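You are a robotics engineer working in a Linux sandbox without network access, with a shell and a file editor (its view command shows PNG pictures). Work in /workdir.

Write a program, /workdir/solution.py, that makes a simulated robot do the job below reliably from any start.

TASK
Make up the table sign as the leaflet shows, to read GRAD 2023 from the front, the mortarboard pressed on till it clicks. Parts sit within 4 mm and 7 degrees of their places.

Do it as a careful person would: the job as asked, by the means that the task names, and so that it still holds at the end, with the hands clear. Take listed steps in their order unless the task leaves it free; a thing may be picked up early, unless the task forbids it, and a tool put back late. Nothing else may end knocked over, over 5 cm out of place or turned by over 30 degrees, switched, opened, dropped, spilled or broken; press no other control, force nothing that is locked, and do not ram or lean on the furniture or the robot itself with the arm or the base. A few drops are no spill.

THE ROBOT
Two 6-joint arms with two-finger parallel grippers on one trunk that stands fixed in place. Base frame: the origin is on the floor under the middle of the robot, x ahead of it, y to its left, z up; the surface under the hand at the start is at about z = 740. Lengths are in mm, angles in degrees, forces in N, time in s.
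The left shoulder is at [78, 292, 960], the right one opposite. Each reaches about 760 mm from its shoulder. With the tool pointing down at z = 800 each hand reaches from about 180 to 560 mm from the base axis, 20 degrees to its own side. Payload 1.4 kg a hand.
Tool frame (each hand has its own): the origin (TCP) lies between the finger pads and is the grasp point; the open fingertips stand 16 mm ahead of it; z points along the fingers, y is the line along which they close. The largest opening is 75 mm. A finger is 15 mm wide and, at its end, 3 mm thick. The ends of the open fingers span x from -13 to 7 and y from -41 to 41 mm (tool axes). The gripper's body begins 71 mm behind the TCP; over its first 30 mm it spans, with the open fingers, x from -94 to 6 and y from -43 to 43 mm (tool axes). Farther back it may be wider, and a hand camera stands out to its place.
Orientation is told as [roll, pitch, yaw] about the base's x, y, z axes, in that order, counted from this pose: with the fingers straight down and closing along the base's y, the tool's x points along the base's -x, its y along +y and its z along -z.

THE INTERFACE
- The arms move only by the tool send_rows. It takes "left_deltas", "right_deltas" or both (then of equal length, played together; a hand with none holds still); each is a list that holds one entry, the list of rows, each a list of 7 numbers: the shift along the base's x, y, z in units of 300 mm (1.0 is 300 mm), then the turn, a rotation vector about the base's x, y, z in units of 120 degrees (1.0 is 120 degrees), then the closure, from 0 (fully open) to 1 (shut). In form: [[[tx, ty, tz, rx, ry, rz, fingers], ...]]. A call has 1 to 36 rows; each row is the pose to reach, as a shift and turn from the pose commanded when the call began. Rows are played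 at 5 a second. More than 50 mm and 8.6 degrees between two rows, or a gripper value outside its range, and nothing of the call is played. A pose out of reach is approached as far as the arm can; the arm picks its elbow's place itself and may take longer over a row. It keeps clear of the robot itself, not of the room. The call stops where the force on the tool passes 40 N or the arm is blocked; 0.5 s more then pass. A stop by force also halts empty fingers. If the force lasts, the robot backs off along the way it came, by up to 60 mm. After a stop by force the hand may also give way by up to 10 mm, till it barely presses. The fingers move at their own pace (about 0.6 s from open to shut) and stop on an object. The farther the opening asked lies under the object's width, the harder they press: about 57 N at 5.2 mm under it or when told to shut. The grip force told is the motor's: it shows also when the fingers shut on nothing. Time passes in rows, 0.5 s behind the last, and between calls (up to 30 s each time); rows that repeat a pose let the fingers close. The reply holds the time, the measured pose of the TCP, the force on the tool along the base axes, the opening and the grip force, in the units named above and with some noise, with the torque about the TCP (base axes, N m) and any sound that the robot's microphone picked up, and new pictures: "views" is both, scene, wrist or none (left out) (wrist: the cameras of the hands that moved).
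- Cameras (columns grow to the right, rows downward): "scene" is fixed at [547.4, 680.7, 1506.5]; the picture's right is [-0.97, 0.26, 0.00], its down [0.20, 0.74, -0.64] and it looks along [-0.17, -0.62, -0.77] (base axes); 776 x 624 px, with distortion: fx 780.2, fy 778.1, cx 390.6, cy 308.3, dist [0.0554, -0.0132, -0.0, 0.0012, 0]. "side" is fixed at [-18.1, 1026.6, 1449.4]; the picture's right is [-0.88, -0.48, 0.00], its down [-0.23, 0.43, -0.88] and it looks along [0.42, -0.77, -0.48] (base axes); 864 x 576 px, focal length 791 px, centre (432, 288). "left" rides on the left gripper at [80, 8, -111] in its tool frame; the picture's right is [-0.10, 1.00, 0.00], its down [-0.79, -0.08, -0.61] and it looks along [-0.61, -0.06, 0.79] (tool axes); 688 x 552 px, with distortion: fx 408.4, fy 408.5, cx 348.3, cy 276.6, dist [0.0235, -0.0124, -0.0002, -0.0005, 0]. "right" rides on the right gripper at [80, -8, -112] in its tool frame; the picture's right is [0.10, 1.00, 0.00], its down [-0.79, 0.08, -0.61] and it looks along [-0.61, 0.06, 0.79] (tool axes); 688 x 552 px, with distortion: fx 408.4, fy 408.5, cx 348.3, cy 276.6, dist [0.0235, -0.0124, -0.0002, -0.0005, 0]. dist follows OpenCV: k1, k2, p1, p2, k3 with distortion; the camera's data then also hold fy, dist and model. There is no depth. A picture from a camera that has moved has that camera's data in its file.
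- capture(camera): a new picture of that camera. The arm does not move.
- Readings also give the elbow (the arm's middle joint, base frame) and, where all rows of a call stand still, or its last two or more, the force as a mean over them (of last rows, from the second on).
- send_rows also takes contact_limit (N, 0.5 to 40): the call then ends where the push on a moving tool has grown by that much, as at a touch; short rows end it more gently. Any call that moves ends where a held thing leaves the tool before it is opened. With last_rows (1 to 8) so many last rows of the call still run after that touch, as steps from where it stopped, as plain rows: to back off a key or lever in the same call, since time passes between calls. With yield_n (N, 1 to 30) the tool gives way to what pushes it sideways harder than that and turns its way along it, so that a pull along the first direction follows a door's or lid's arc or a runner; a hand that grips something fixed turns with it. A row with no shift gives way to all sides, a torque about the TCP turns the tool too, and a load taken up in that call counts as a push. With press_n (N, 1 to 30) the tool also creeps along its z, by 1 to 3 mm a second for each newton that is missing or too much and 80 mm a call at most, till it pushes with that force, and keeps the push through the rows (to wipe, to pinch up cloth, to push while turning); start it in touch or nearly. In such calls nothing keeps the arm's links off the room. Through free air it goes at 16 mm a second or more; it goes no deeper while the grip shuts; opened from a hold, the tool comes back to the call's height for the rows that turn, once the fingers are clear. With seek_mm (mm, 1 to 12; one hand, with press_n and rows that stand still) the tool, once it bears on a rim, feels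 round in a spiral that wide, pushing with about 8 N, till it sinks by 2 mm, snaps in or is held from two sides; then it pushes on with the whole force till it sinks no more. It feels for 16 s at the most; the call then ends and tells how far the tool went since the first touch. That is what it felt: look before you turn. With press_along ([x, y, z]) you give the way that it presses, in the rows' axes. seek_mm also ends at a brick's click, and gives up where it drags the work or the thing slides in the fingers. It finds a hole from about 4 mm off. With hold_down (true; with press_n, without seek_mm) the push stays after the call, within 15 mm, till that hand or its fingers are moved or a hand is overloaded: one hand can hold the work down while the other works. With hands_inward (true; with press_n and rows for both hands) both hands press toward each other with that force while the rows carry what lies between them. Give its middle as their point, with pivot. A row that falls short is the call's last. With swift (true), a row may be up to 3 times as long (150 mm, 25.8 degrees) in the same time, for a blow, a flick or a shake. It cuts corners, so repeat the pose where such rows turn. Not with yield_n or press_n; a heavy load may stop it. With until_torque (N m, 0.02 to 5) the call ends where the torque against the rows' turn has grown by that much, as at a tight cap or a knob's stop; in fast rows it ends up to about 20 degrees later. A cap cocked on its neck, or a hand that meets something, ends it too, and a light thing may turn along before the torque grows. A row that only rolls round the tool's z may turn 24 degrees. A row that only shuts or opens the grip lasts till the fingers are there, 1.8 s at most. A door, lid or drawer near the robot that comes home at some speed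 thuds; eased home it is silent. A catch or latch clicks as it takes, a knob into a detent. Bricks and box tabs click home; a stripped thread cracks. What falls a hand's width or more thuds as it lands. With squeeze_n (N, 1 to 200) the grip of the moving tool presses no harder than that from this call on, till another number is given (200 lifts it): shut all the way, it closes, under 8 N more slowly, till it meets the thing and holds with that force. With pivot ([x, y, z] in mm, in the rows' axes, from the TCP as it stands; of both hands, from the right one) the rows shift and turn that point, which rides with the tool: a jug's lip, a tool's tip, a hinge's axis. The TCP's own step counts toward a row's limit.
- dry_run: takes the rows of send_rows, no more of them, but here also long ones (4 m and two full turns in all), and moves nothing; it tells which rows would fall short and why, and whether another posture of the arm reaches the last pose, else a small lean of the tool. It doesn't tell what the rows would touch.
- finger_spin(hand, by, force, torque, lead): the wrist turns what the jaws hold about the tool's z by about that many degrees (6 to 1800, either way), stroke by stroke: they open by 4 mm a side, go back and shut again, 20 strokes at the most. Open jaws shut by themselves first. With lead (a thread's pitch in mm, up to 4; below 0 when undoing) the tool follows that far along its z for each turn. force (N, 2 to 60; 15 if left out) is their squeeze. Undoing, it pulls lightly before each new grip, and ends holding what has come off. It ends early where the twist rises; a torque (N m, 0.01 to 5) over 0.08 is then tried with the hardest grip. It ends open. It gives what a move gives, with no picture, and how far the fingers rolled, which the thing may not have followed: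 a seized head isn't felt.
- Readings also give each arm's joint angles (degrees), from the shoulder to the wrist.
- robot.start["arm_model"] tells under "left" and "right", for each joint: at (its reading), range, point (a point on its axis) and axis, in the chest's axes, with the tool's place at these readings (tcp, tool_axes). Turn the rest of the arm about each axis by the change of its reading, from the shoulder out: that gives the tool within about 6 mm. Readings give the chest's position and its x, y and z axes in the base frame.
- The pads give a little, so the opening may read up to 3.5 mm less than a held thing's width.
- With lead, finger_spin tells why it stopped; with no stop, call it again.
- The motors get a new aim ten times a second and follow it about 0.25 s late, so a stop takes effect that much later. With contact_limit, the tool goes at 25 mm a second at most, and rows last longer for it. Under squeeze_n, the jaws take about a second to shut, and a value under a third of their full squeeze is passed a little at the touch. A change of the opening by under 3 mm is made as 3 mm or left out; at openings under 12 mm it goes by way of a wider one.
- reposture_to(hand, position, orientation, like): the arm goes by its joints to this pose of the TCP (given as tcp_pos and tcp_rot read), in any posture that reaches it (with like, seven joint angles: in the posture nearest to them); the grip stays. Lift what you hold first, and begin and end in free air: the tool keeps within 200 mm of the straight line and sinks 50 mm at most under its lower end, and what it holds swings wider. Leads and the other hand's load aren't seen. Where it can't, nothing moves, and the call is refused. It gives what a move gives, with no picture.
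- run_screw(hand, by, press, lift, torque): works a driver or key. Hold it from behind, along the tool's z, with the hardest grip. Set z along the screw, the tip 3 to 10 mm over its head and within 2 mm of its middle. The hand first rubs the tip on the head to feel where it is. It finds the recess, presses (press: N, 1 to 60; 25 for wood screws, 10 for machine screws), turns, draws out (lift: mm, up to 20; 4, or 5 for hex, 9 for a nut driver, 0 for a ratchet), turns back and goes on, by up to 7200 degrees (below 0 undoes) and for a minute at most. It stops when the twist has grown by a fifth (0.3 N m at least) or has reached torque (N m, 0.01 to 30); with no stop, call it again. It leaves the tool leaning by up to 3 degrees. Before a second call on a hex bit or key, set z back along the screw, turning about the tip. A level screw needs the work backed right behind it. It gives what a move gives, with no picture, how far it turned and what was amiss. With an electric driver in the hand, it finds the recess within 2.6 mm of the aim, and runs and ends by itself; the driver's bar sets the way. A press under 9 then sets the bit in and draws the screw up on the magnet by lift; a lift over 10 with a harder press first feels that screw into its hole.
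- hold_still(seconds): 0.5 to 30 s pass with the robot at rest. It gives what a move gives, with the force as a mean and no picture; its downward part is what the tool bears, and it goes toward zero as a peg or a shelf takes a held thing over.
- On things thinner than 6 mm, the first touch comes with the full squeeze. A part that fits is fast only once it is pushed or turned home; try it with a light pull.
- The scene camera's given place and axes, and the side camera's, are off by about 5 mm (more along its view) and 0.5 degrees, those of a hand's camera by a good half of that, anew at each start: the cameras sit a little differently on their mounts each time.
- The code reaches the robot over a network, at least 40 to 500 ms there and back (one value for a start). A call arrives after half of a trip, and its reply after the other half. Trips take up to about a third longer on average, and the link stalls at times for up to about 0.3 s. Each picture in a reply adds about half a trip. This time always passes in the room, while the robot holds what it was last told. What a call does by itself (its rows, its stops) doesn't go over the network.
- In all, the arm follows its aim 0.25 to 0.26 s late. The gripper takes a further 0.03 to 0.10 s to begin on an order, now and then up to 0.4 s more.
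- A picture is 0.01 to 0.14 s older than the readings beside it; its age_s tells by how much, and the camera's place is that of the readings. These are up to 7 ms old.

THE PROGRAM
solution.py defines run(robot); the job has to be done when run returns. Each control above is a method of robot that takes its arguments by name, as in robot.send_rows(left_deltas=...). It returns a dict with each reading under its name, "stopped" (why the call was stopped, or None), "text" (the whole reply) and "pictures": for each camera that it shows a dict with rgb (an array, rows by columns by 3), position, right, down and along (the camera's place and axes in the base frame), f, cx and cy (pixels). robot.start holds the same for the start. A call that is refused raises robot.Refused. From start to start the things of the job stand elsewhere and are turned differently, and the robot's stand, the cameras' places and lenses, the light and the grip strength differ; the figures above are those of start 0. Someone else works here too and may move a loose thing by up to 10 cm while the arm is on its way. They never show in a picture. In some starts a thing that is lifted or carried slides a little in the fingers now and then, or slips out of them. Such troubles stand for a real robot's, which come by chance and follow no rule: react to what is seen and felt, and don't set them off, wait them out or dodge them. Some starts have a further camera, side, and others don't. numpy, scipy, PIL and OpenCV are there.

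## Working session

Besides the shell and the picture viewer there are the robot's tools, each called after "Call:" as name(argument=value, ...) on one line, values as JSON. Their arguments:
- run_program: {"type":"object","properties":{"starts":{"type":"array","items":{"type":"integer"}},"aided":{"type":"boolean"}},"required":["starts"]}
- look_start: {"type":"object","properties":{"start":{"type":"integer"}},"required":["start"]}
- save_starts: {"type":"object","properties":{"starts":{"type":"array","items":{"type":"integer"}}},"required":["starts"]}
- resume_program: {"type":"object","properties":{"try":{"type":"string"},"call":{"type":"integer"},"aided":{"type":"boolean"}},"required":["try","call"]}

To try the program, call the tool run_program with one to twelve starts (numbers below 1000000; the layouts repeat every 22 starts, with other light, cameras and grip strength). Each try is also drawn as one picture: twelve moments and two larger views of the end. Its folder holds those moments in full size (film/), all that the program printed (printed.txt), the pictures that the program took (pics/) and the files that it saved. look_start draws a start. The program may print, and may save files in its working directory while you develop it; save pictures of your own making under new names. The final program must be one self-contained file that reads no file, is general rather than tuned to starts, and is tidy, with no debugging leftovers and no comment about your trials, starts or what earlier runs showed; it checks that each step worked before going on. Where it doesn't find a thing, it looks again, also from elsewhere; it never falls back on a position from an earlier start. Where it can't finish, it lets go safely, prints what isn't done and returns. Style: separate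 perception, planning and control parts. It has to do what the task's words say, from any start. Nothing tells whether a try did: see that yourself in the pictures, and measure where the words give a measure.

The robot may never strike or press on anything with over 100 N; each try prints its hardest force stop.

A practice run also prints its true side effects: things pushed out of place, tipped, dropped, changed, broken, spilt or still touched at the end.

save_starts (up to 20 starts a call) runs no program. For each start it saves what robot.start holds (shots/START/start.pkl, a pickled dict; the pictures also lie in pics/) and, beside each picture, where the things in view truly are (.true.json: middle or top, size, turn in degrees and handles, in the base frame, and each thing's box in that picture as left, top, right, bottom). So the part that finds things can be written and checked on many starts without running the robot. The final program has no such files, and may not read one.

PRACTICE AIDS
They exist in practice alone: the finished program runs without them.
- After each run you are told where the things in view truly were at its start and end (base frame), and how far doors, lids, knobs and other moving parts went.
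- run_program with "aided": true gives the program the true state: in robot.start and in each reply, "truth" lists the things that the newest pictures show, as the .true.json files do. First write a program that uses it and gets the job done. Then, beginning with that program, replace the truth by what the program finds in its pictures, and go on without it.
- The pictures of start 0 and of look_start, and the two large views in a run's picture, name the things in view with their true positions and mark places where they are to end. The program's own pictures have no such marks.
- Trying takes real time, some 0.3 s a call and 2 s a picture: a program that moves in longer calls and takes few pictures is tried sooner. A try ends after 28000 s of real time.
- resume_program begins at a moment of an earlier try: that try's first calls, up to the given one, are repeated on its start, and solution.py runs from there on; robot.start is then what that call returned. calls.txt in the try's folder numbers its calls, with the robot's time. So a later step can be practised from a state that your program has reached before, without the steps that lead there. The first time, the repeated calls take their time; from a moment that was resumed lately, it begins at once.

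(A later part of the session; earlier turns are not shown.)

```bash
cd /workdir && sed -n 1,330p src/e_world.py
```

```text
# ======================================================================================
# Perception: where everything is
# ======================================================================================

# Standard deviations of a pose's step: shifts along x, y, z and turns about them.
ON_TABLE = (20, 20, 0.15, 0.1, 0.1, 20)
NUDGED = (2, 2, 0.01, 0.01, 0.01, 2)
ANY_WAY = (5, 5, 5, 6, 6, 6)
IN_SEAT = (0.3, 0.2, 1.5, 1, 1, 1)
IN_HAND = (2, 0.4, 2, 0.8, 3, 0.8)
WANDER = (0.7, 0.7, 0.7, 0.18, 0.18, 0.18)
FIT_FLOOR = (0.08, 0.08, 0.25, 0.08, 0.08, 0.05)

TABLE_AREA = ((130, -690), (820, 690))
GOOD_FIT, CLEAR_FIT, SURE_FIT, GOOD_LIKENESS = 0.55, 0.62, 0.85, 0.6
VAGUE, SURPRISING = 7.0, 30.0

Match = collections.namedtuple("Match", "likeness kind pose")


def variances(deviations):
    return np.diag(np.square(deviations, dtype=float))


class Frame:
    """A camera or a thing: a pose that is known against a parent, or against the base."""

    def __init__(self, parent=None, local=None):
        self.parent, self.local = parent, local

    @property
    def pose(self):
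        return self.local if self.parent is None else self.parent.pose @ self.local


class Thing(Frame):
    def __init__(self, kind):
        super().__init__()
        self.kind, self.shape = kind, shape_of(kind)
        self.colour = {"plinth": NAVY, "cap": BLACK}.get(kind, GOLD if kind.isalpha() else WHITE)
        self.handled = False
        # The cameras that have seen it where it lies, how often in a row it has been missed, and
        # where it was last seen or felt.
        self.witnesses, self.misses, self.trace = set(), 0, None

    def note(self, camera):
        self.witnesses.add(camera)
        self.misses, self.trace = 0, self.middle

    @property
    def in_hand(self):
        return isinstance(self.parent, Arm)

    @property
    def known(self):
        return self.local is not None and (self.parent is None or self.in_hand or self.parent.known)

    @property
    def middle(self):
        return apply(self.pose, self.shape.centre)


class Estimator:
    """A Kalman filter over poses and over the arms' errors, six numbers to a block."""

    def __init__(self):
        self.blocks = {}
        self.covariance = np.zeros((0, 0))

    def add(self, owner, name, deviations):
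        size = len(self.covariance)
        self.blocks[owner, name] = slice(size, size + 6)
        self.covariance = np.pad(self.covariance, (0, 6))
        self.loosen(owner, name, variances(deviations))

    def loosen(self, owner, name, covariance, keep=1.0):
        """Keeps that share of what is known of a block, and adds to its uncertainty."""
        block = self.blocks[owner, name]
        self.covariance[block] *= keep
        self.covariance[:, block] *= keep
        self.covariance[block, block] += covariance

    def save(self):
        return self.covariance.copy(), {key: getattr(*key) for key in self.blocks}

    def restore(self, saved):
        covariance, values = saved
        self.covariance = covariance.copy()
        for key, value in values.items():
            setattr(*key, value)

    def jacobian(self, frame):
        """How a frame's pose in the base depends on the blocks."""
        J = np.zeros((6, len(self.covariance)))
        if isinstance(frame, Arm):
            joints = tool_jacobian(frame.hand, frame.q)
            J[:, self.blocks[frame, "offsets"]] = joints
            J[:, self.blocks[frame, "flex"]] = joints * gravity_levers(frame.hand, frame.q)
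            J[:, self.blocks[frame, "base"]] = lever(frame.read[:3, 3] - frame.base[:3, 3])
            J[:, self.blocks[frame, "wander"]] = np.eye(6)
        elif frame.parent is None:
            J[:, self.blocks[frame, "local"]] = np.eye(6)
        else:
            parent = frame.parent.pose
            J = lever(parent[:3, :3] @ frame.local[:3, 3]) @ self.jacobian(frame.parent)
            J[:, self.blocks[frame, "local"]] = in_axes(parent)
        return J

    def relative(self, frame, viewer):
        """A frame's pose in the viewer's frame, and how that depends on the blocks."""
        seen, eye = frame.pose, viewer.pose
        J = self.jacobian(frame) - lever(seen[:3, 3] - eye[:3, 3]) @ self.jacobian(viewer)
        return inverse(eye) @ seen, in_axes(eye).T @ J

    def predict(self, frame, viewer):
        T, J = self.relative(frame, viewer)
        return T, J @ self.covariance @ J.T + 1e-6 * np.eye(6)

    @staticmethod
    def _softened(fit):
        soften = np.linalg.inv(np.eye(6) + fit.information @ variances(FIT_FLOOR))
        return soften @ fit.information, soften @ fit.gradient

    def surprise(self, frame, viewer, fit):
        """The squared Mahalanobis distance between a fit and what was expected."""
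        T, expected = self.predict(frame, viewer)
        H, gradient = self._softened(fit)
        pull = H @ difference(fit.pose, T) + gradient
        return pull @ np.linalg.solve(H @ expected @ H + H + 1e-4 * np.eye(6), pull)

    def absorb(self, frame, viewer, fit):
        H, gradient = self._softened(fit)
        total = np.zeros(len(self.covariance))
        for _ in range(2):
            T, J = self.relative(frame, viewer)
            spread = self.covariance @ J.T
            gain = spread @ np.linalg.inv(np.eye(6) + H @ J @ spread)
            step = gain @ (H @ (difference(fit.pose, T) + J @ total) + gradient) - total
            total += step
            for (owner, name), block in self.blocks.items():
                value = getattr(owner, name)
                if value is not None and step[block].any():
                    setattr(owner, name,
                            nudged(value, step[block]) if value.ndim == 2 else value + step[block])
        self.covariance -= gain @ H @ spread.T
        self.covariance = (self.covariance + self.covariance.T) / 2


class World:
    """The arms, cameras and things, kept up to date from readings and pictures."""

    def __init__(self, start):
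        self.random = np.random.default_rng(0)
        self.filter = Estimator()
        self.arms = {hand: Arm(hand) for hand in HANDS}
        for arm in self.arms.values():
            arm.take(start)
            self.filter.add(arm, "offsets", (1.0, 0.8, 0.8, 1.8, 1.8, 1.8))
            self.filter.add(arm, "flex", (0.01, 0.1, 0.1, 0.2, 0.25, 0.1))
            self.filter.add(arm, "base", (5, 5, 4, 0.5, 0.5, 0.5))
            self.filter.add(arm, "wander", WANDER)
        self.plinth = Thing("plinth")
        self.parts = [Thing(kind) for kind in KINDS]
        self.things = [self.plinth] + self.parts
        for thing in self.things:
            self.filter.add(thing, "local", ON_TABLE)
        self.leaflet = Thing("leaflet")
        self.cameras = {}
        for name in CAMERAS:
            self._add_camera(Picture(name, start["pictures"][name]))
        self.prior = self.filter.save()

    def start_afresh(self):
        """Forgets the errors of arms and cameras, and the places of the things on the table."""
        seated = [(part, part.local) for part in self.parts if part.parent is self.plinth]
        self.filter.restore(self.prior)
        for part, local in seated:
            self.put(part, self.plinth, local, IN_SEAT)

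    def _add_camera(self, picture):
        arm = self.arms.get(picture.camera)
        camera = self.cameras[picture.camera] = Frame(arm, picture.eye)
        if arm is None:
            self.filter.add(camera, "local", (7, 7, 7, 0.5, 0.5, 0.5))
            return
        camera.local = inverse(arm.read) @ picture.eye
        self.filter.add(camera, "local", (3.5, 2.5, 3.5, 0.25, 0.25, 0.25))
        fit = fit_fingers(picture, arm.opening, *self.filter.predict(arm, camera), self.random)
        if fit.score > GOOD_FIT:
            self.filter.absorb(arm, camera, fit)

    def take(self, reply):
        """Takes in the readings. What was learnt of an arm's small errors fades as it moves."""
        for arm in self.arms.values():
            before = arm.q
            arm.take(reply)
            keep = np.exp(-abs(arm.q - before).max() / 25 - 0.01)
            arm.wander = arm.wander * keep
            self.filter.loosen(arm, "wander", (1 - keep ** 2) * variances(WANDER), keep)
            part = self.held(arm.hand)
            if part is not None:
                part.trace = part.middle
                self.filter.loosen(part, "local", 0.01 * self._stir(part))

    def put(self, thing, parent, local, deviations):
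        """Gives a thing a new pose; the deviations are in its parent's axes."""
        thing.parent, thing.local = parent, local
        thing.witnesses, thing.misses = set(), 0
        self.filter.loosen(thing, "local", variances(deviations), keep=0.0)

    def lose(self, thing):
        thing.parent = thing.local = None

    def attach(self, part, hand, grasp):
        """A hand has shut on a part, which squares it and centres it between the pads."""
        local = inverse(self.arms[hand].pose) @ part.pose
        local = turn(np.cross(local[:3, :3] @ grasp[:3, 1], Y) / RAD) @ local
        local = shift(y=-(local @ grasp)[1, 3]) @ local
        self.put(part, self.arms[hand], local, IN_HAND)

    def held(self, hand):
        return next((part for part in self.parts if part.parent is self.arms[hand]), None)

    def occupant(self, step):
        """The part that sits in the seat of a step as it should, or None."""
        kind, seat = SEATS[step]
        middle = shift(*shape_of(kind).centre)
        return next((part for part in self.parts if part.kind == kind and part.parent is self.plinth
                     and is_near(part.local @ middle, seat @ middle, 3.2, 6.0)), None)

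    def whole(self, kind):
        """The shape by which a kind of thing is recognised: the plinth's has what sits in it."""
        if kind != "plinth":
            return shape_of(kind)
        return sign_shape(tuple(step for step in range(len(SEATS)) if self.occupant(step)))

    def bodies(self, without=()):
        """The shapes and poses of the things whose place is known."""
        return [(thing.shape, thing.pose) for thing in self.things + [self.leaflet]
                if thing.known and thing not in without]

    # ----- Following things from picture to picture

    def develop(self, camera, data):
        picture = Picture(camera, data)
        picture.eye = self.cameras[camera].pose
        if camera in HANDS:
            tool = inverse(self.cameras[camera].local)
            picture.hide([apply(tool, points)
                          for points in gripper_screens(camera, self.arms[camera].opening)])
        return picture

    def _screens(self, picture, without=()):
        """What may hide things from the camera, in its frame."""
        bodies = self.bodies(without) + [body for hand, arm in self.arms.items()
                                         if hand != picture.camera for body in arm.bodies()]
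        back = inverse(self.cameras[picture.camera].pose)
        return [(shape, back @ T) for shape, T in bodies]

    def _in_view(self, picture, thing):
        """Points of a thing that are in plain view, and their share of the side that it shows."""
        T = inverse(self.cameras[picture.camera].pose) @ thing.pose
        points, normals = (part[::len(part) // 150] for part in thing.shape.surface)
        points = apply(T, points)
        points = points[((normals @ T[:3, :3].T) * points).sum(1) < 0]
        shown = points[picture.shows(points)]
        shown = shown[~hidden(shown, self._screens(picture, [thing]), 1.0)]
        return shown, len(shown) / max(len(points), 1)

    def share_in_view(self, picture, thing):
        return self._in_view(picture, thing)[1]

    def observe(self, picture, first=()):
        """Brings the world up to date with a picture, and tells how well each thing in it fits."""
        self._take_bearings(picture)
        scores = {}
        seated = [self.occupant(step) for step in range(len(SEATS))]
        others = [thing for thing in self.things if thing.known and thing not in [*seated, *first]]
        # Things in full view go first: a piece of a thing is easily taken for another piece.
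        others.sort(key=lambda thing: (self.share_in_view(picture, thing) < 0.8,
                                       self._vagueness(picture, thing)))
        for thing in [*first, *others]:
            share = self.share_in_view(picture, thing) if thing.known else 0
            least = 0.12 if thing in first or thing is self.plinth else 0.5
            if share < least or (thing in others and self._vagueness(picture, thing) > VAGUE):
                continue
            score = self._refit(picture, thing, persist=thing in first)
            if score:
                scores[thing] = score
                thing.note(picture.camera)
                if thing.kind == "cap" and thing.parent is None:
                    self._find_tassel(picture, thing)
            elif (share > 0.6 and thing not in seated and thing.parent in (None, *scores)
                  and picture.camera in (*HANDS, *thing.witnesses)
                  and self._is_gone(picture, thing)):
                thing.misses += 1
                if thing in first or thing.misses > 1:
                    self.lose(thing)
        for part in seated if picture.camera in HANDS and scores.get(self.plinth, 0) > 0.7 else ():
            if part is not None and self._lacks_paint(picture, part):
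                self.lose(part)
        for thing in others:
            if 0 < scores.get(thing, 0) < SURE_FIT and self._may_be_mistaken(picture, thing):
                self.confirm(picture, thing)
        self.search(picture)
        return scores

    def _take_bearings(self, picture):
        """While a camera's pose is vague, one thing is easily taken for another. Each is fitted
        in turn, and the fit is kept that the rest of the picture bears out best."""
        things = [thing for thing in self.things if thing.known and not thing.in_hand]
        shares = {thing: self.share_in_view(picture, thing) for thing in things
                  if thing.parent is None and self._vagueness(picture, thing) > VAGUE}
        before = best = self.filter.save()
        most = 0.0
        for anchor in sorted(shares, key=shares.get, reverse=True):
            score = shares[anchor] > 0.4 and self._refit(picture, anchor, False)
            if score:
                votes = [-1 if self._is_gone(picture, thing) else 1 for thing in things
                         if thing is not anchor and self.share_in_view(picture, thing) > 0.6]
                support = sum(votes) + 4 * (score - 0.68)
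                if support > most:
                    most, best = support, self.filter.save()
                self.filter.restore(before)
                if len(votes) > 1 and min(votes) > 0:
                    break
        self.filter.restore(best)
```

```bash
cd /workdir && sed -n 331,640p src/e_world.py
```

```text
    def _lacks_paint(self, picture, part):
        """Whether a seated part's place is in view and doesn't have its colour."""
        points, share = self._in_view(picture, part)
        if share < 0.6:
            return False
        bright, yellow = picture.tones_at(points[None], 1.0)[0].T
        painted = {GOLD: yellow > 0.3, WHITE: bright + yellow > -0.9, BLACK: bright < -0.2}
        return painted[part.colour].mean() < 0.25

    def _vagueness(self, picture, thing):
        """How far a thing may lie beside its place as the camera sees it."""
        covariance = self.filter.predict(thing, self.cameras[picture.camera])[1]
        return np.sqrt(covariance[0, 0] + covariance[1, 1])

    def _look_for(self, picture, thing, within):
        """How like a thing the picture is near its place, and where it shows the thing's middle."""
        back = inverse(self.cameras[picture.camera].pose)
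        shape = self.whole(thing.kind)
        own = [one for one in self.things if thing in (one, one.parent)]
        patch = Patch(picture, apply(back @ thing.pose, shape.centre), shape.radius + within,
                      shape.grain, back[:3, 2], self._screens(picture, own))
        likeness, found = patch.match(shape, back @ thing.pose)
        return likeness, found - patch.centre, patch.axes[:, :2]

    def _is_gone(self, picture, thing):
        likeness, offset, _ = self._look_for(picture, thing, 10)
        return likeness < GOOD_LIKENESS - 0.1 or np.linalg.norm(offset) > 12

    def _narrowed(self, picture, thing, T, covariance):
        """A vague pose and its covariance, once the thing's look is matched in the picture."""
        likeness, offset, axes = self._look_for(picture, thing, 45)
        if likeness < GOOD_LIKENESS:
            return T, covariance
        H = axes.T @ lever(T[:3, :3] @ thing.shape.centre)[:3]
        noise = thing.shape.grain ** 2 * np.eye(2)
        gain = covariance @ H.T @ np.linalg.inv(H @ covariance @ H.T + noise)
        return nudged(T, gain @ axes.T @ offset), covariance - gain @ H @ covariance

    def _find_tassel(self, picture, cap):
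        """Turns the square cap by quarters till its cord lies where the picture shows it."""
        T = inverse(self.cameras[picture.camera].pose) @ cap.pose
        cord = lattice((-1.5, -25, BOARD_TOP + 0.5), (1.5, -9, BOARD_TOP + 0.5), 0.75)
        cords = apply(T @ rot_z([0, 90, 180, 270]), cord)
        points = cords.reshape(-1, 3)
        shown = picture.shows(points) & ~hidden(points, self._screens(picture, [cap]), 1.0)
        yellow = picture.tones_at(cords, 0.5)[..., 1] * shown.reshape(4, -1)
        yellow = np.percentile(yellow, 80, axis=1)
        if T[:3, 2] @ T[:3, 3] < 0 and yellow.max() > np.sort(yellow)[-2] + 0.2:
            cap.local = cap.local @ rot_z(90 * yellow.argmax())

    def _stir(self, thing):
        """How a thing may have been nudged or have slid, in its parent's axes."""
        if thing.parent is self.plinth:
            return variances((0.8, 0.3, 2.5, 1.2, 2.5, 0.8))
        if thing.parent is not None:
            return variances((2.5, 0.2, 2.5, 0.5, 5, 0.5))
        return variances(NUDGED if lies_flat(thing) else ANY_WAY)

    def _refit(self, picture, thing, persist):
        """Fits a thing near its pose, farther off only if need be, and gives the fit's score."""
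        camera = self.cameras[picture.camera]
        screens = self._screens(picture, [thing])
        T, covariance = self.filter.predict(thing, camera)
        if self._vagueness(picture, thing) > VAGUE:
            T, covariance = self._narrowed(picture, thing, T, covariance)
        axes = in_axes(inverse(camera.pose) @ (thing.parent.pose if thing.parent else np.eye(4)))
        stir = self._stir(thing)
        best = None
        for widen in (0.05,) if is_edge_on(thing, T) else (0.1, 1, 4, 9) if persist else (0.1, 1):
            loose = covariance + widen * axes @ stir @ axes.T
            fit = fit_shape(picture, thing.shape, T, loose, screens, self.random)
            if fit is None:
                break
            if is_edge_on(thing, T) or is_edge_on(thing, fit.pose):
                if self.filter.surprise(thing, camera, fit) > SURPRISING:
                    continue
                if thing.parent is not None:
                    fit = fit._replace(score=fit.weakest)
            if best is None or fit.score > best.score + 0.07:
                best = fit
            if best.score > 0.72:
                break
        if best is None or best.score < GOOD_FIT:
            return 0.0
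        for _ in range(3):
            if self.filter.surprise(thing, camera, best) < SURPRISING:
                break
            self.filter.loosen(thing, "local", stir)
            stir = 4 * stir
        self.filter.absorb(thing, camera, best)
        return best.score

    # ----- Searching for things

    def search(self, picture):
        """Looks in the seats and all over the table for the things whose place isn't known."""
        for step, (kind, seat) in enumerate(SEATS):
            part = next((part for part in self.parts if part.kind == kind and part.handled
                         and part.local is None), None)
            if part is not None and self.plinth.known and self.occupant(step) is None:
                self.put(part, self.plinth, seat, IN_SEAT)
                if (self.share_in_view(picture, part) < 0.4
                        or self._refit(picture, part, False) < 0.65):
                    self.lose(part)
        for colour in (NAVY, GOLD, WHITE, BLACK):
            # While the plinth is lost, the parts that sit in it would be taken for loose ones.
            if colour != NAVY and any(part.parent and not part.known for part in self.parts):
                break
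            group = [thing for thing in self.things if thing.colour == colour]
            for spot in self._spots(picture, colour) if any(t.local is None for t in group) else ():
                wanted = [thing for thing in group if thing.local is None]
                if not wanted or any(shape.distance(apply(inverse(T), spot[None]))[0] < 5
                                     for shape, T in self.bodies()):
                    continue
                kind, fit, flat = self.identify(picture, spot, group, wanted)
                thing = next((thing for thing in wanted if thing.kind == kind), None)
                if thing is not None:
                    self._enter(picture, thing, fit, flat)

    def _may_be_mistaken(self, picture, part):
        """Whether a loose part may be one that is missing, and the picture can tell."""
        return (picture.camera in HANDS and part.known and part.parent is None
                and any(not one.known for one in self.parts if one.colour == part.colour)
                and self.share_in_view(picture, part) > 0.9)

    def confirm(self, picture, thing):
        """Whether a close picture bears out what a thing is and how it lies; puts it right."""
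        group = [one for one in self.things if one.colour == thing.colour]
        kind, fit, flat = self.identify(picture, thing.middle, group, [thing], without=[thing])
        if kind == thing.kind:
            found = self.cameras[picture.camera].pose @ fit.pose
            if any(is_near(T, thing.pose, 6, 10) for T in found @ thing.shape.symmetries):
                return True
        self.lose(thing)
        loose = [one for one in group if one.kind == kind and one.parent is None]
        if loose:
            self._enter(picture, min(loose, key=lambda one: one.known), fit, flat)
        return False

    def _enter(self, picture, thing, fit, flat):
        """Gives a thing the pose of a fit, face up where it looks the same either way."""
        camera = self.cameras[picture.camera]
        fit = fit._replace(pose=min(fit.pose @ thing.shape.symmetries,
                                    key=lambda T: (camera.pose @ T)[2, 1]))
        T = camera.pose @ fit.pose
        if flat:
            self.put(thing, None, laid_flat(thing.shape, T), ON_TABLE)
        else:
            self.put(thing, None, T, (20, 20, 8, 15, 15, 20))
        self.filter.absorb(thing, camera, fit)
        thing.note(picture.camera)
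        if thing.kind == "cap":
            self._find_tassel(picture, thing)

    def _spots(self, picture, colour):
        """Places on the table where the picture shows unexplained patches of a colour."""
        eye = self.cameras[picture.camera].pose
        step = 6
        xs, ys = (np.arange(low, high, step) for low, high in zip(*TABLE_AREA))
        table = np.stack(np.meshgrid(xs, ys, [TABLE_Z + 1], indexing="ij"), -1)[:, :, 0]
        points = apply(inverse(eye), table)
        shown = picture.shows(points)
        free = shown.copy()
        free[free] = ~hidden(points[free], self._screens(picture), 3.0)
        bright, yellow = np.moveaxis(picture.tones_at(points, 3.0), -1, 0)
        plain = free & (abs(bright) < 0.5) & (abs(yellow) < 0.2)
        bright = bright - (ndimage.gaussian_filter(bright * plain, 10)
                           / (ndimage.gaussian_filter(1.0 * plain, 10) + 0.01))
        likely, width, least, height = {
            NAVY: ((yellow < -0.22) & (bright < -0.3), 7, 0.3, 50),
            GOLD: (yellow > 0.4, 3, 0.2, 12),
            WHITE: ((bright > 0.2) & (abs(yellow) < 0.3), 2.5, 0.1, 15),
            BLACK: ((bright < -0.5) & (abs(yellow) < 0.22), 3, 0.4, 18)}[colour]
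        density = ndimage.gaussian_filter(1.0 * (likely & free), width)
        density += self.random.uniform(0, 1e-4, density.shape)
        peaks = (density == ndimage.maximum_filter(density, int(3 * width))) & (density > least)
        # A patch that runs out of the area is likely to be furniture or floor, and comes last.
        patches = ndimage.label(likely & shown)[0]
        outer = np.isin(patches, np.r_[patches[[0, -1]].ravel(), patches[:, [0, -1]].ravel()])
        rank = ndimage.maximum_filter(outer & likely & shown, int(2 * width)) - density
        spots = table[peaks][np.argsort(rank[peaks])]
        spots += (eye[:3, 3] - spots) * height / (eye[2, 3] - TABLE_Z)
        return spots[:14]

    def identify(self, picture, spot, group, wanted, without=()):
        """Which kind of the group lies at a spot, with its fit and whether it lies flat."""
        screens = self._screens(picture, without)
        handled = {thing.kind for thing in wanted if thing.handled} - {"plinth"}
        patch, matches = self._match_round(picture, spot, group, handled, screens)
        # A large thing's middle may lie far from the spot, where it looks otherwise.
        middle = apply(matches[0].pose, self.whole(matches[0].kind).centre)
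        if np.linalg.norm(middle - spot) > 40 and matches[0].likeness > GOOD_LIKENESS / 2:
            patch, matches = self._match_round(picture, middle, group, handled, screens)
        best = (0, None, None, False)
        for likeness, kind, T in matches[:4]:
            if likeness < max(GOOD_LIKENESS - 0.15, matches[0].likeness - 0.12):
                break
            shape = self.whole(kind)
            for flat in (True, False) if kind in handled else (True,):
                fit = self._fit_new(picture, shape, T, flat, screens)
                if fit is None or fit.score < GOOD_FIT:
                    continue
                likeness = patch.match(shape, fit.pose)[0]
                merit = likeness + 0.5 * fit.score - 0.05 * (not flat)
                if likeness > GOOD_LIKENESS and merit > best[0]:
                    best = (merit, kind, fit, flat)
        return best[1:]

    def _match_round(self, picture, spot, group, handled, screens):
        """The patch round a spot, and the resting poses of a group's kinds most like it."""
        eye = self.cameras[picture.camera].pose
        back, first = inverse(eye), self.whole(group[0].kind)
        patch = Patch(picture, apply(back, spot), 1.6 * first.radius, first.grain, back[:3, 2],
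                      screens)
        matches = []
        for kind in dict.fromkeys(thing.kind for thing in group):
            shape = self.whole(kind)
            for rest in shape.stances if kind in handled else shape.rests[:1]:
                tried = [(*patch.match(shape, back @ turned), turned)
                         for turned in rot_z(np.arange(0, 360, 12)) @ rest]
                for likeness, middle, turned in sorted(tried, key=lambda match: -match[0])[:2]:
                    ray = eye[:3, :3] @ middle
                    height = apply(shape.resting(turned), shape.centre)[2]
                    middle = eye[:3, 3] + ray * (height - eye[2, 3]) / ray[2]
                    matches.append(Match(likeness, kind, shape.resting(turned, *middle[:2])))
        return patch, sorted(matches, key=lambda match: -match.likeness)

    def _fit_new(self, picture, shape, T, flat, screens):
        camera = self.cameras[picture.camera]
        eye = camera.pose
        middle = apply(T, shape.centre)
        J = lever(middle - eye[:3, 3]) @ self.filter.jacobian(camera)
        # The match has fixed the middle on a ray: what the camera's error leaves open is the
        # depth along that ray and the lean.
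        error = J @ self.filter.covariance @ J.T
        ray = unit(middle - eye[:3, 3])
        slide = np.diag([0.0, 0, 0, 1, 1, 0])
        slide[:3, 2] = ray / ray[2]
        reach = 1.5 * shape.grain
        covariance = slide @ error @ slide.T + variances(
            (reach, reach, 0.2, 0.2, 0.2, 5) if flat else (reach, reach, 6, 12, 12, 6))
        axes = in_axes(eye).T @ lever(T[:3, 3] - middle)
        return fit_shape(picture, shape, inverse(eye) @ T, axes @ covariance @ axes.T, screens,
                         self.random)

    def find_leaflet(self, pictures):
        """Places the leaflet where the pictures look most like its print, if they do clearly."""
        def likeness(places, grain):
            sheet = lattice((-204, 6), (204, 291), 1.6 * grain)
            ink = sum(dark * np.clip(box_distance(sheet, low, high) / grain - 0.5, -1, 0)
                      for low, high, dark in PRINT)
            T = rot_z(places[:, 2]) @ rot_y(30)
            T[:, :3, 3] = np.c_[places[:, :2], np.full(len(places), TABLE_Z)]
            total = np.zeros(len(places))
            for picture in pictures:
                points = apply(inverse(picture.eye) @ T, np.c_[np.zeros(len(sheet)), sheet])
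                shown = picture.shows(points)
                count = shown.sum(1, keepdims=True) + 1e-6
                a, b = (shown * (tone - (shown * tone).sum(1, keepdims=True) / count)
                        for tone in (ink, picture.tones_at(points, grain / 2)[..., 0]))
                alike = (a * b).sum(1) / np.sqrt((a * a).sum(1) * (b * b).sum(1) + 10)
                total += np.sqrt(shown.mean(1)) * alike * abs(alike)
            return total

        places = lattice((560, -320, -24), (800, 320, 24), 16)
        for grain in (16, 10, 7):
            merit = likeness(places, grain)
            best = places[np.argsort(-merit)[:8]]
            around = lattice((-1, -1, -1), (1, 1, 1), 0.5) * (0.6, 0.6, 0.45) * grain
            places = (best[:, None] + around).reshape(-1, 3)
        if merit.max() > 0.5:
            self.leaflet.local = shift(*best[0, :2], TABLE_Z) @ rot_z(best[0, 2])


def is_edge_on(thing, T):
    """Seen edge on, a character fits wrong poses as well as its own, so it may not jump."""
    return thing.shape.is_plate and abs(unit(apply(T, thing.shape.centre)) @ T[:3, 1]) < 0.3


def laid_flat(shape, T):
    """The resting pose on the table that is nearest to a pose."""
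    rest = max(shape.rests, key=lambda rest: rest[2, :3] @ T[2, :3])
    spin = T[:3, :3] @ rest[:3, :3].T
    angle = heading((spin[0, 0] + spin[1, 1], spin[1, 0] - spin[0, 1]))
    return shape.resting(rot_z(angle) @ rest, *apply(T, shape.centre)[:2])


def lies_flat(thing):
    return is_near(thing.pose, laid_flat(thing.shape, thing.pose), 2, 2)
```

```bash
cd /workdir && cat src/f_space.py
```

```text
# ======================================================================================
# Planning: room to move
# ======================================================================================

FAR = 60.0
# From careful to bold: the clearance on the way, how fast it has to grow away from a cramped end,
# and how many random waypoints are tried.
ROUTE_TERMS = ((22, 0.25, 0), (22, 0.25, 25), (22, 0.25, 60), (22, 0.08, 25), (10, 0.03, 60))
ARM_BERTH = 18.0
PARKED = np.array([-20.0, -5.0, 100.0, 78.0, 90.0, -20.0])

Load = collections.namedtuple("Load", "shape local")


def block(low, high):
    return Shape(low, high, lambda points: box_distance(points, low, high)), np.eye(4)


# The table, the robot's stand and trunk, and the wall.
FIXTURES = [block((-900, -1500, 0), (1500, 1500, TABLE_Z)),
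            block((-900, -560, 0), (170, 560, 880)),
            block((-900, -520, 0), (140, 520, 1020)),
            block((950, -1500, 0), (1500, 1500, 2500))]


def swollen(bodies, by):
    def swell(shape):
        return Shape(shape.low - by, shape.high + by, lambda points: shape.distance(points) - by)

    return [(swell(shape), T) for shape, T in bodies]


def gaps_to(bodies, points, radii=0.0):
    """For each stack of balls, how far it is from the nearest of the bodies, up to FAR."""
    reach = FAR + np.max(radii)
    radii = np.broadcast_to(radii, points.shape[:-1])
    gaps = np.full(len(points), FAR)
    lows, highs = points.min(1), points.max(1)
    for shape, T in bodies:
        corners = apply(T, shell(shape.low, shape.high, 1e9))
        near = ((lows < corners.max(0) + reach) & (highs > corners.min(0) - reach)).all(1)
        local = apply(inverse(T), points[near])
        gap = box_distance(local, shape.low, shape.high) - radii[near]
        close = gap < FAR / 2
        gap[close] = shape.distance(local[close]) - radii[near][close]
        gaps[near] = np.minimum(gaps[near], gap.min(1))
    return gaps


def gripper_gaps(bodies, tools, opening):
    """The clearance of a gripper at a stack of poses; its rear is given a wider berth."""
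    balls = gripper_balls(round(opening))
    berth = 0.03 * np.linalg.norm(balls[:, [0, 2]] - (0, 16), axis=1)
    return gaps_to(bodies, apply(tools, balls[:, :3]), balls[:, 3] + berth)


def link_gaps(bodies, frames):
    """The clearance of forearm and wrist, for a stack of an arm's link frames."""
    elbow, end, wrist = frames[1:4, :, :3, 3]
    motor = wrist + 58 * frames[2, :, :3, 0]
    balls = np.stack([0.5 * elbow + 0.5 * end, 0.25 * elbow + 0.75 * end, end, wrist, motor], 1)
    return gaps_to(bodies, balls, 55.0)


class Space:
    """The room that an arm has among some bodies, with its opening and what it holds."""

    def __init__(self, arm, bodies, opening, load=None):
        self.arm, self.bodies, self.opening, self.load = arm, bodies + FIXTURES, opening, load

    def gaps(self, qs):
        """The clearance at each row of joint readings."""
        frames = self.arm.frames(qs)
        gaps = np.minimum(gripper_gaps(self.bodies, frames[-1], self.opening),
                          link_gaps(self.bodies, frames))
        if self.load is not None:
            hull = apply(frames[-1] @ self.load.local, self.load.shape.hull)
            gaps = np.minimum(gaps, gaps_to(self.bodies, hull))
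        return gaps

    def raised(self, q):
        """Readings that hold the tool higher than q does, and nearer the shoulder."""
        T = self.arm.frames(q)[-1]
        inward = unit((60, 300 * side_of(self.arm.hand), T[2, 3]) - T[:3, 3])
        moves = [shift(*(up * Z + back * inward)) @ T
                 for up, back in ((50, 0), (110, 0), (110, 60), (180, 60), (0, 80))]
        qs = self.arm.angles(np.array(moves + [T @ shift(z=-70)]))
        return list(qs[joint_room(qs) > 2])

    def route(self, goal, random):
        """Joint readings to pass, in straight legs, from here to the goal; None if barred."""
        start = self.arm.q
        ends = np.array([start, goal])
        end_gaps = self.gaps(ends)
        end_points = self.arm.frames(ends)[-1][:, :3, 3]
        if end_gaps[1] < -12:
            return None

        def is_free(gap, growth, a, b):
            qs = np.linspace(a, b, int(abs(b - a).max() / 2.5) + 2)
            away = np.linalg.norm(self.arm.frames(qs)[-1][:, None, :3, 3] - end_points, axis=-1)
            near_ends = np.minimum(0.8 * end_gaps, end_gaps) - 1 + growth * away
            return np.all(self.gaps(qs) >= np.minimum(gap, near_ends.min(1)))

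        vias = self.raised(start) + self.raised(goal) + self.raised((start + goal) / 2) + [PARKED]
        for gap, growth, extra in ROUTE_TERMS:
            drawn = random.uniform(ends.min(0) - 25, ends.max(0) + 25, (4 * extra + 1, 6))
            drawn = drawn[(joint_room(drawn) > 5) & (self.gaps(drawn) > gap)][:extra]
            route = shortest_route([start, goal] + vias + list(drawn),
                                   functools.partial(is_free, gap, growth))
            if route is not None:
                return route
        return None


def shortest_route(nodes, is_free):
    """The shortest way from the first node to the second, testing legs only as they are needed."""
    nodes = np.array(nodes)
    lengths = np.linalg.norm((nodes[:, None] - nodes) * (1, 1, 1, 0.6, 0.6, 0.3), axis=-1) + 10
    tested = set()
    for _ in range(150):
        before = csgraph.dijkstra(lengths, indices=0, return_predecessors=True)[1]
        if before[1] < 0:
            break
        chain = [1]
        while chain[0] != 0:
            chain.insert(0, before[chain[0]])
        for leg in set(zip(chain, chain[1:])) - tested:
            if not is_free(*nodes[list(leg)]):
                lengths[leg] = lengths[leg[::-1]] = 0
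                break
            tested.add(leg)
        else:
            return nodes[chain[1:]]
    return None


# ======================================================================================
# Planning: ways to take hold
# ======================================================================================

TIP_HEIGHT = 3.0

# The tool's pose in the thing's frame, the width that it grips, the opening with which it comes
# and goes, and a cost.
Grasp = collections.namedtuple("Grasp", "local width opening cost")


def jaws(point, closing, outward, width, gapes, cost=0.0, pad=9.0):
    """The grasps, either way round, that pinch a point from the outward side."""
    return [Grasp(pose(np.c_[np.cross(outward, y), y, -outward], point + pad * outward), width,
                  min(width + gape, FULL_OPENING), cost + 3.0 * i)
            for y in (closing, -closing) for i, gape in enumerate(gapes)]


def leaning(axis, toward, angle):
    return axis * np.cos(angle * RAD) + toward * np.sin(angle * RAD)


@functools.lru_cache(None)
def seating_grasps(kind):
    """The grasps with which a part can be set in its seat."""
    if kind == "cap":
        middle = Z * (BOARD_LOW + BOARD_TOP) / 2
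        return [grasp for lean in range(-50, 51, 10) for grasp in
                jaws(middle, X, leaning(Z, Y, lean), 2 * BOARD, (21, 10), abs(lean) / 8, pad=5.0)]
    top = Z * (shape_of(kind).high[2] - 9)
    return [grasp for lean in range(-40, 41, 10) for grasp in
            jaws(top, Y, leaning(Z, X, lean), 2 * HALF_THICKNESS, (14,), abs(lean) / 5, pad=0.0)]


@functools.lru_cache(None)
def picking_grasps(kind):
    """The grasps with which a part can be taken from the table, however it rests."""
    grasps = list(seating_grasps(kind))
    if kind == "cap":
        for angle, lean in itertools.product((-50, 50), range(-40, 41, 20)):
            closing = leaning(X, Y, angle)
            outward = leaning(-Z, np.cross(Z, closing), lean)
            grasps += jaws(Z * 2.5, closing, outward, 2 * CROWN, (20,), 5.0)
        for side, closing, least in ((-X, Y, 0), (X, Y, 0), (-Y, X, 60), (Y, X, 60)):
            point = Z * (BOARD_LOW + BOARD_TOP) / 2 + 14 * side
            for lean in range(least, 121, 10):
                grasps += jaws(point, closing, leaning(Z, side, lean), 2 * BOARD, (21,),
                               8 + lean / 15, pad=5.0)
        return grasps
    half, _, height = shape_of(kind).high
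    for face, lean in itertools.product((-Y, Y), (*range(-50, 41, 10), 45, 50)):
        depth = TIP_HEIGHT - HALF_THICKNESS + 7 * (np.cos(lean * RAD) + abs(np.sin(lean * RAD)))
        for z, cost in ((FOOT / 2 + 1, 0.0), (height - 0.75 * half, 6.0)):
            grasps += jaws(z * Z + depth * face, X, leaning(face, -Z, lean), 2 * half, (22, 10),
                           cost + abs(lean - 20) / 15)
    for angle in range(50, 311, 20):
        foot = np.array([(half - 10) * np.sin(angle * RAD), 0, FOOT / 2 + 1])
        grasps += jaws(foot, Y, leaning(Z, X, angle), 2 * HALF_THICKNESS, (20,), 3.0, pad=5.0)
    return grasps


@functools.lru_cache(None)
def sliding_grasps():
    """The grasps by which the plinth is slid: across its upper tier, or between two slots."""
    grasps = []
    for lean in range(-45, 46, 15):
        for x in range(-120, 121, 40):
            grasps += jaws(np.array([x, 30, UPPER_TIER - 14]), Y, leaning(Z, X, lean), 60.0, (15,),
                           abs(x) / 20)
        for x in (-66, 0, 66) if abs(lean) >= 30 else ():
            grasps += jaws(np.array([x, 30, UPPER_TIER + 3.5]), X, leaning(Z, Y, lean), 13.4, (24,),
                           6 + abs(x) / 10)
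    return grasps


def touches(shape, T):
    """The poses, as grasps, in which shut fingertips hover over the flat top of a thing at T."""
    points, normals = shape.surface
    tops = points[normals @ T[2, :3] > 0.9]
    placed = apply(T, tops)
    merits = placed[:, 2] - shape.distance(tops - 6 * T[2, :3]) - 0.02 * placed[:, 0]
    over = inverse(T) @ shift(*placed[merits.argmax()] + 8 * Z) if len(tops) else None
    return [Grasp(over @ rot_z(yaw) @ rot_y(-lean) @ DOWN @ rot_z(roll) @ shift(z=-16), 0.0, 0.0,
                  lean / 10)
            for yaw in range(-90, 91, 15) for lean in range(0, 61, 10) for roll in range(0, 360, 45)
            if over is not None]
```

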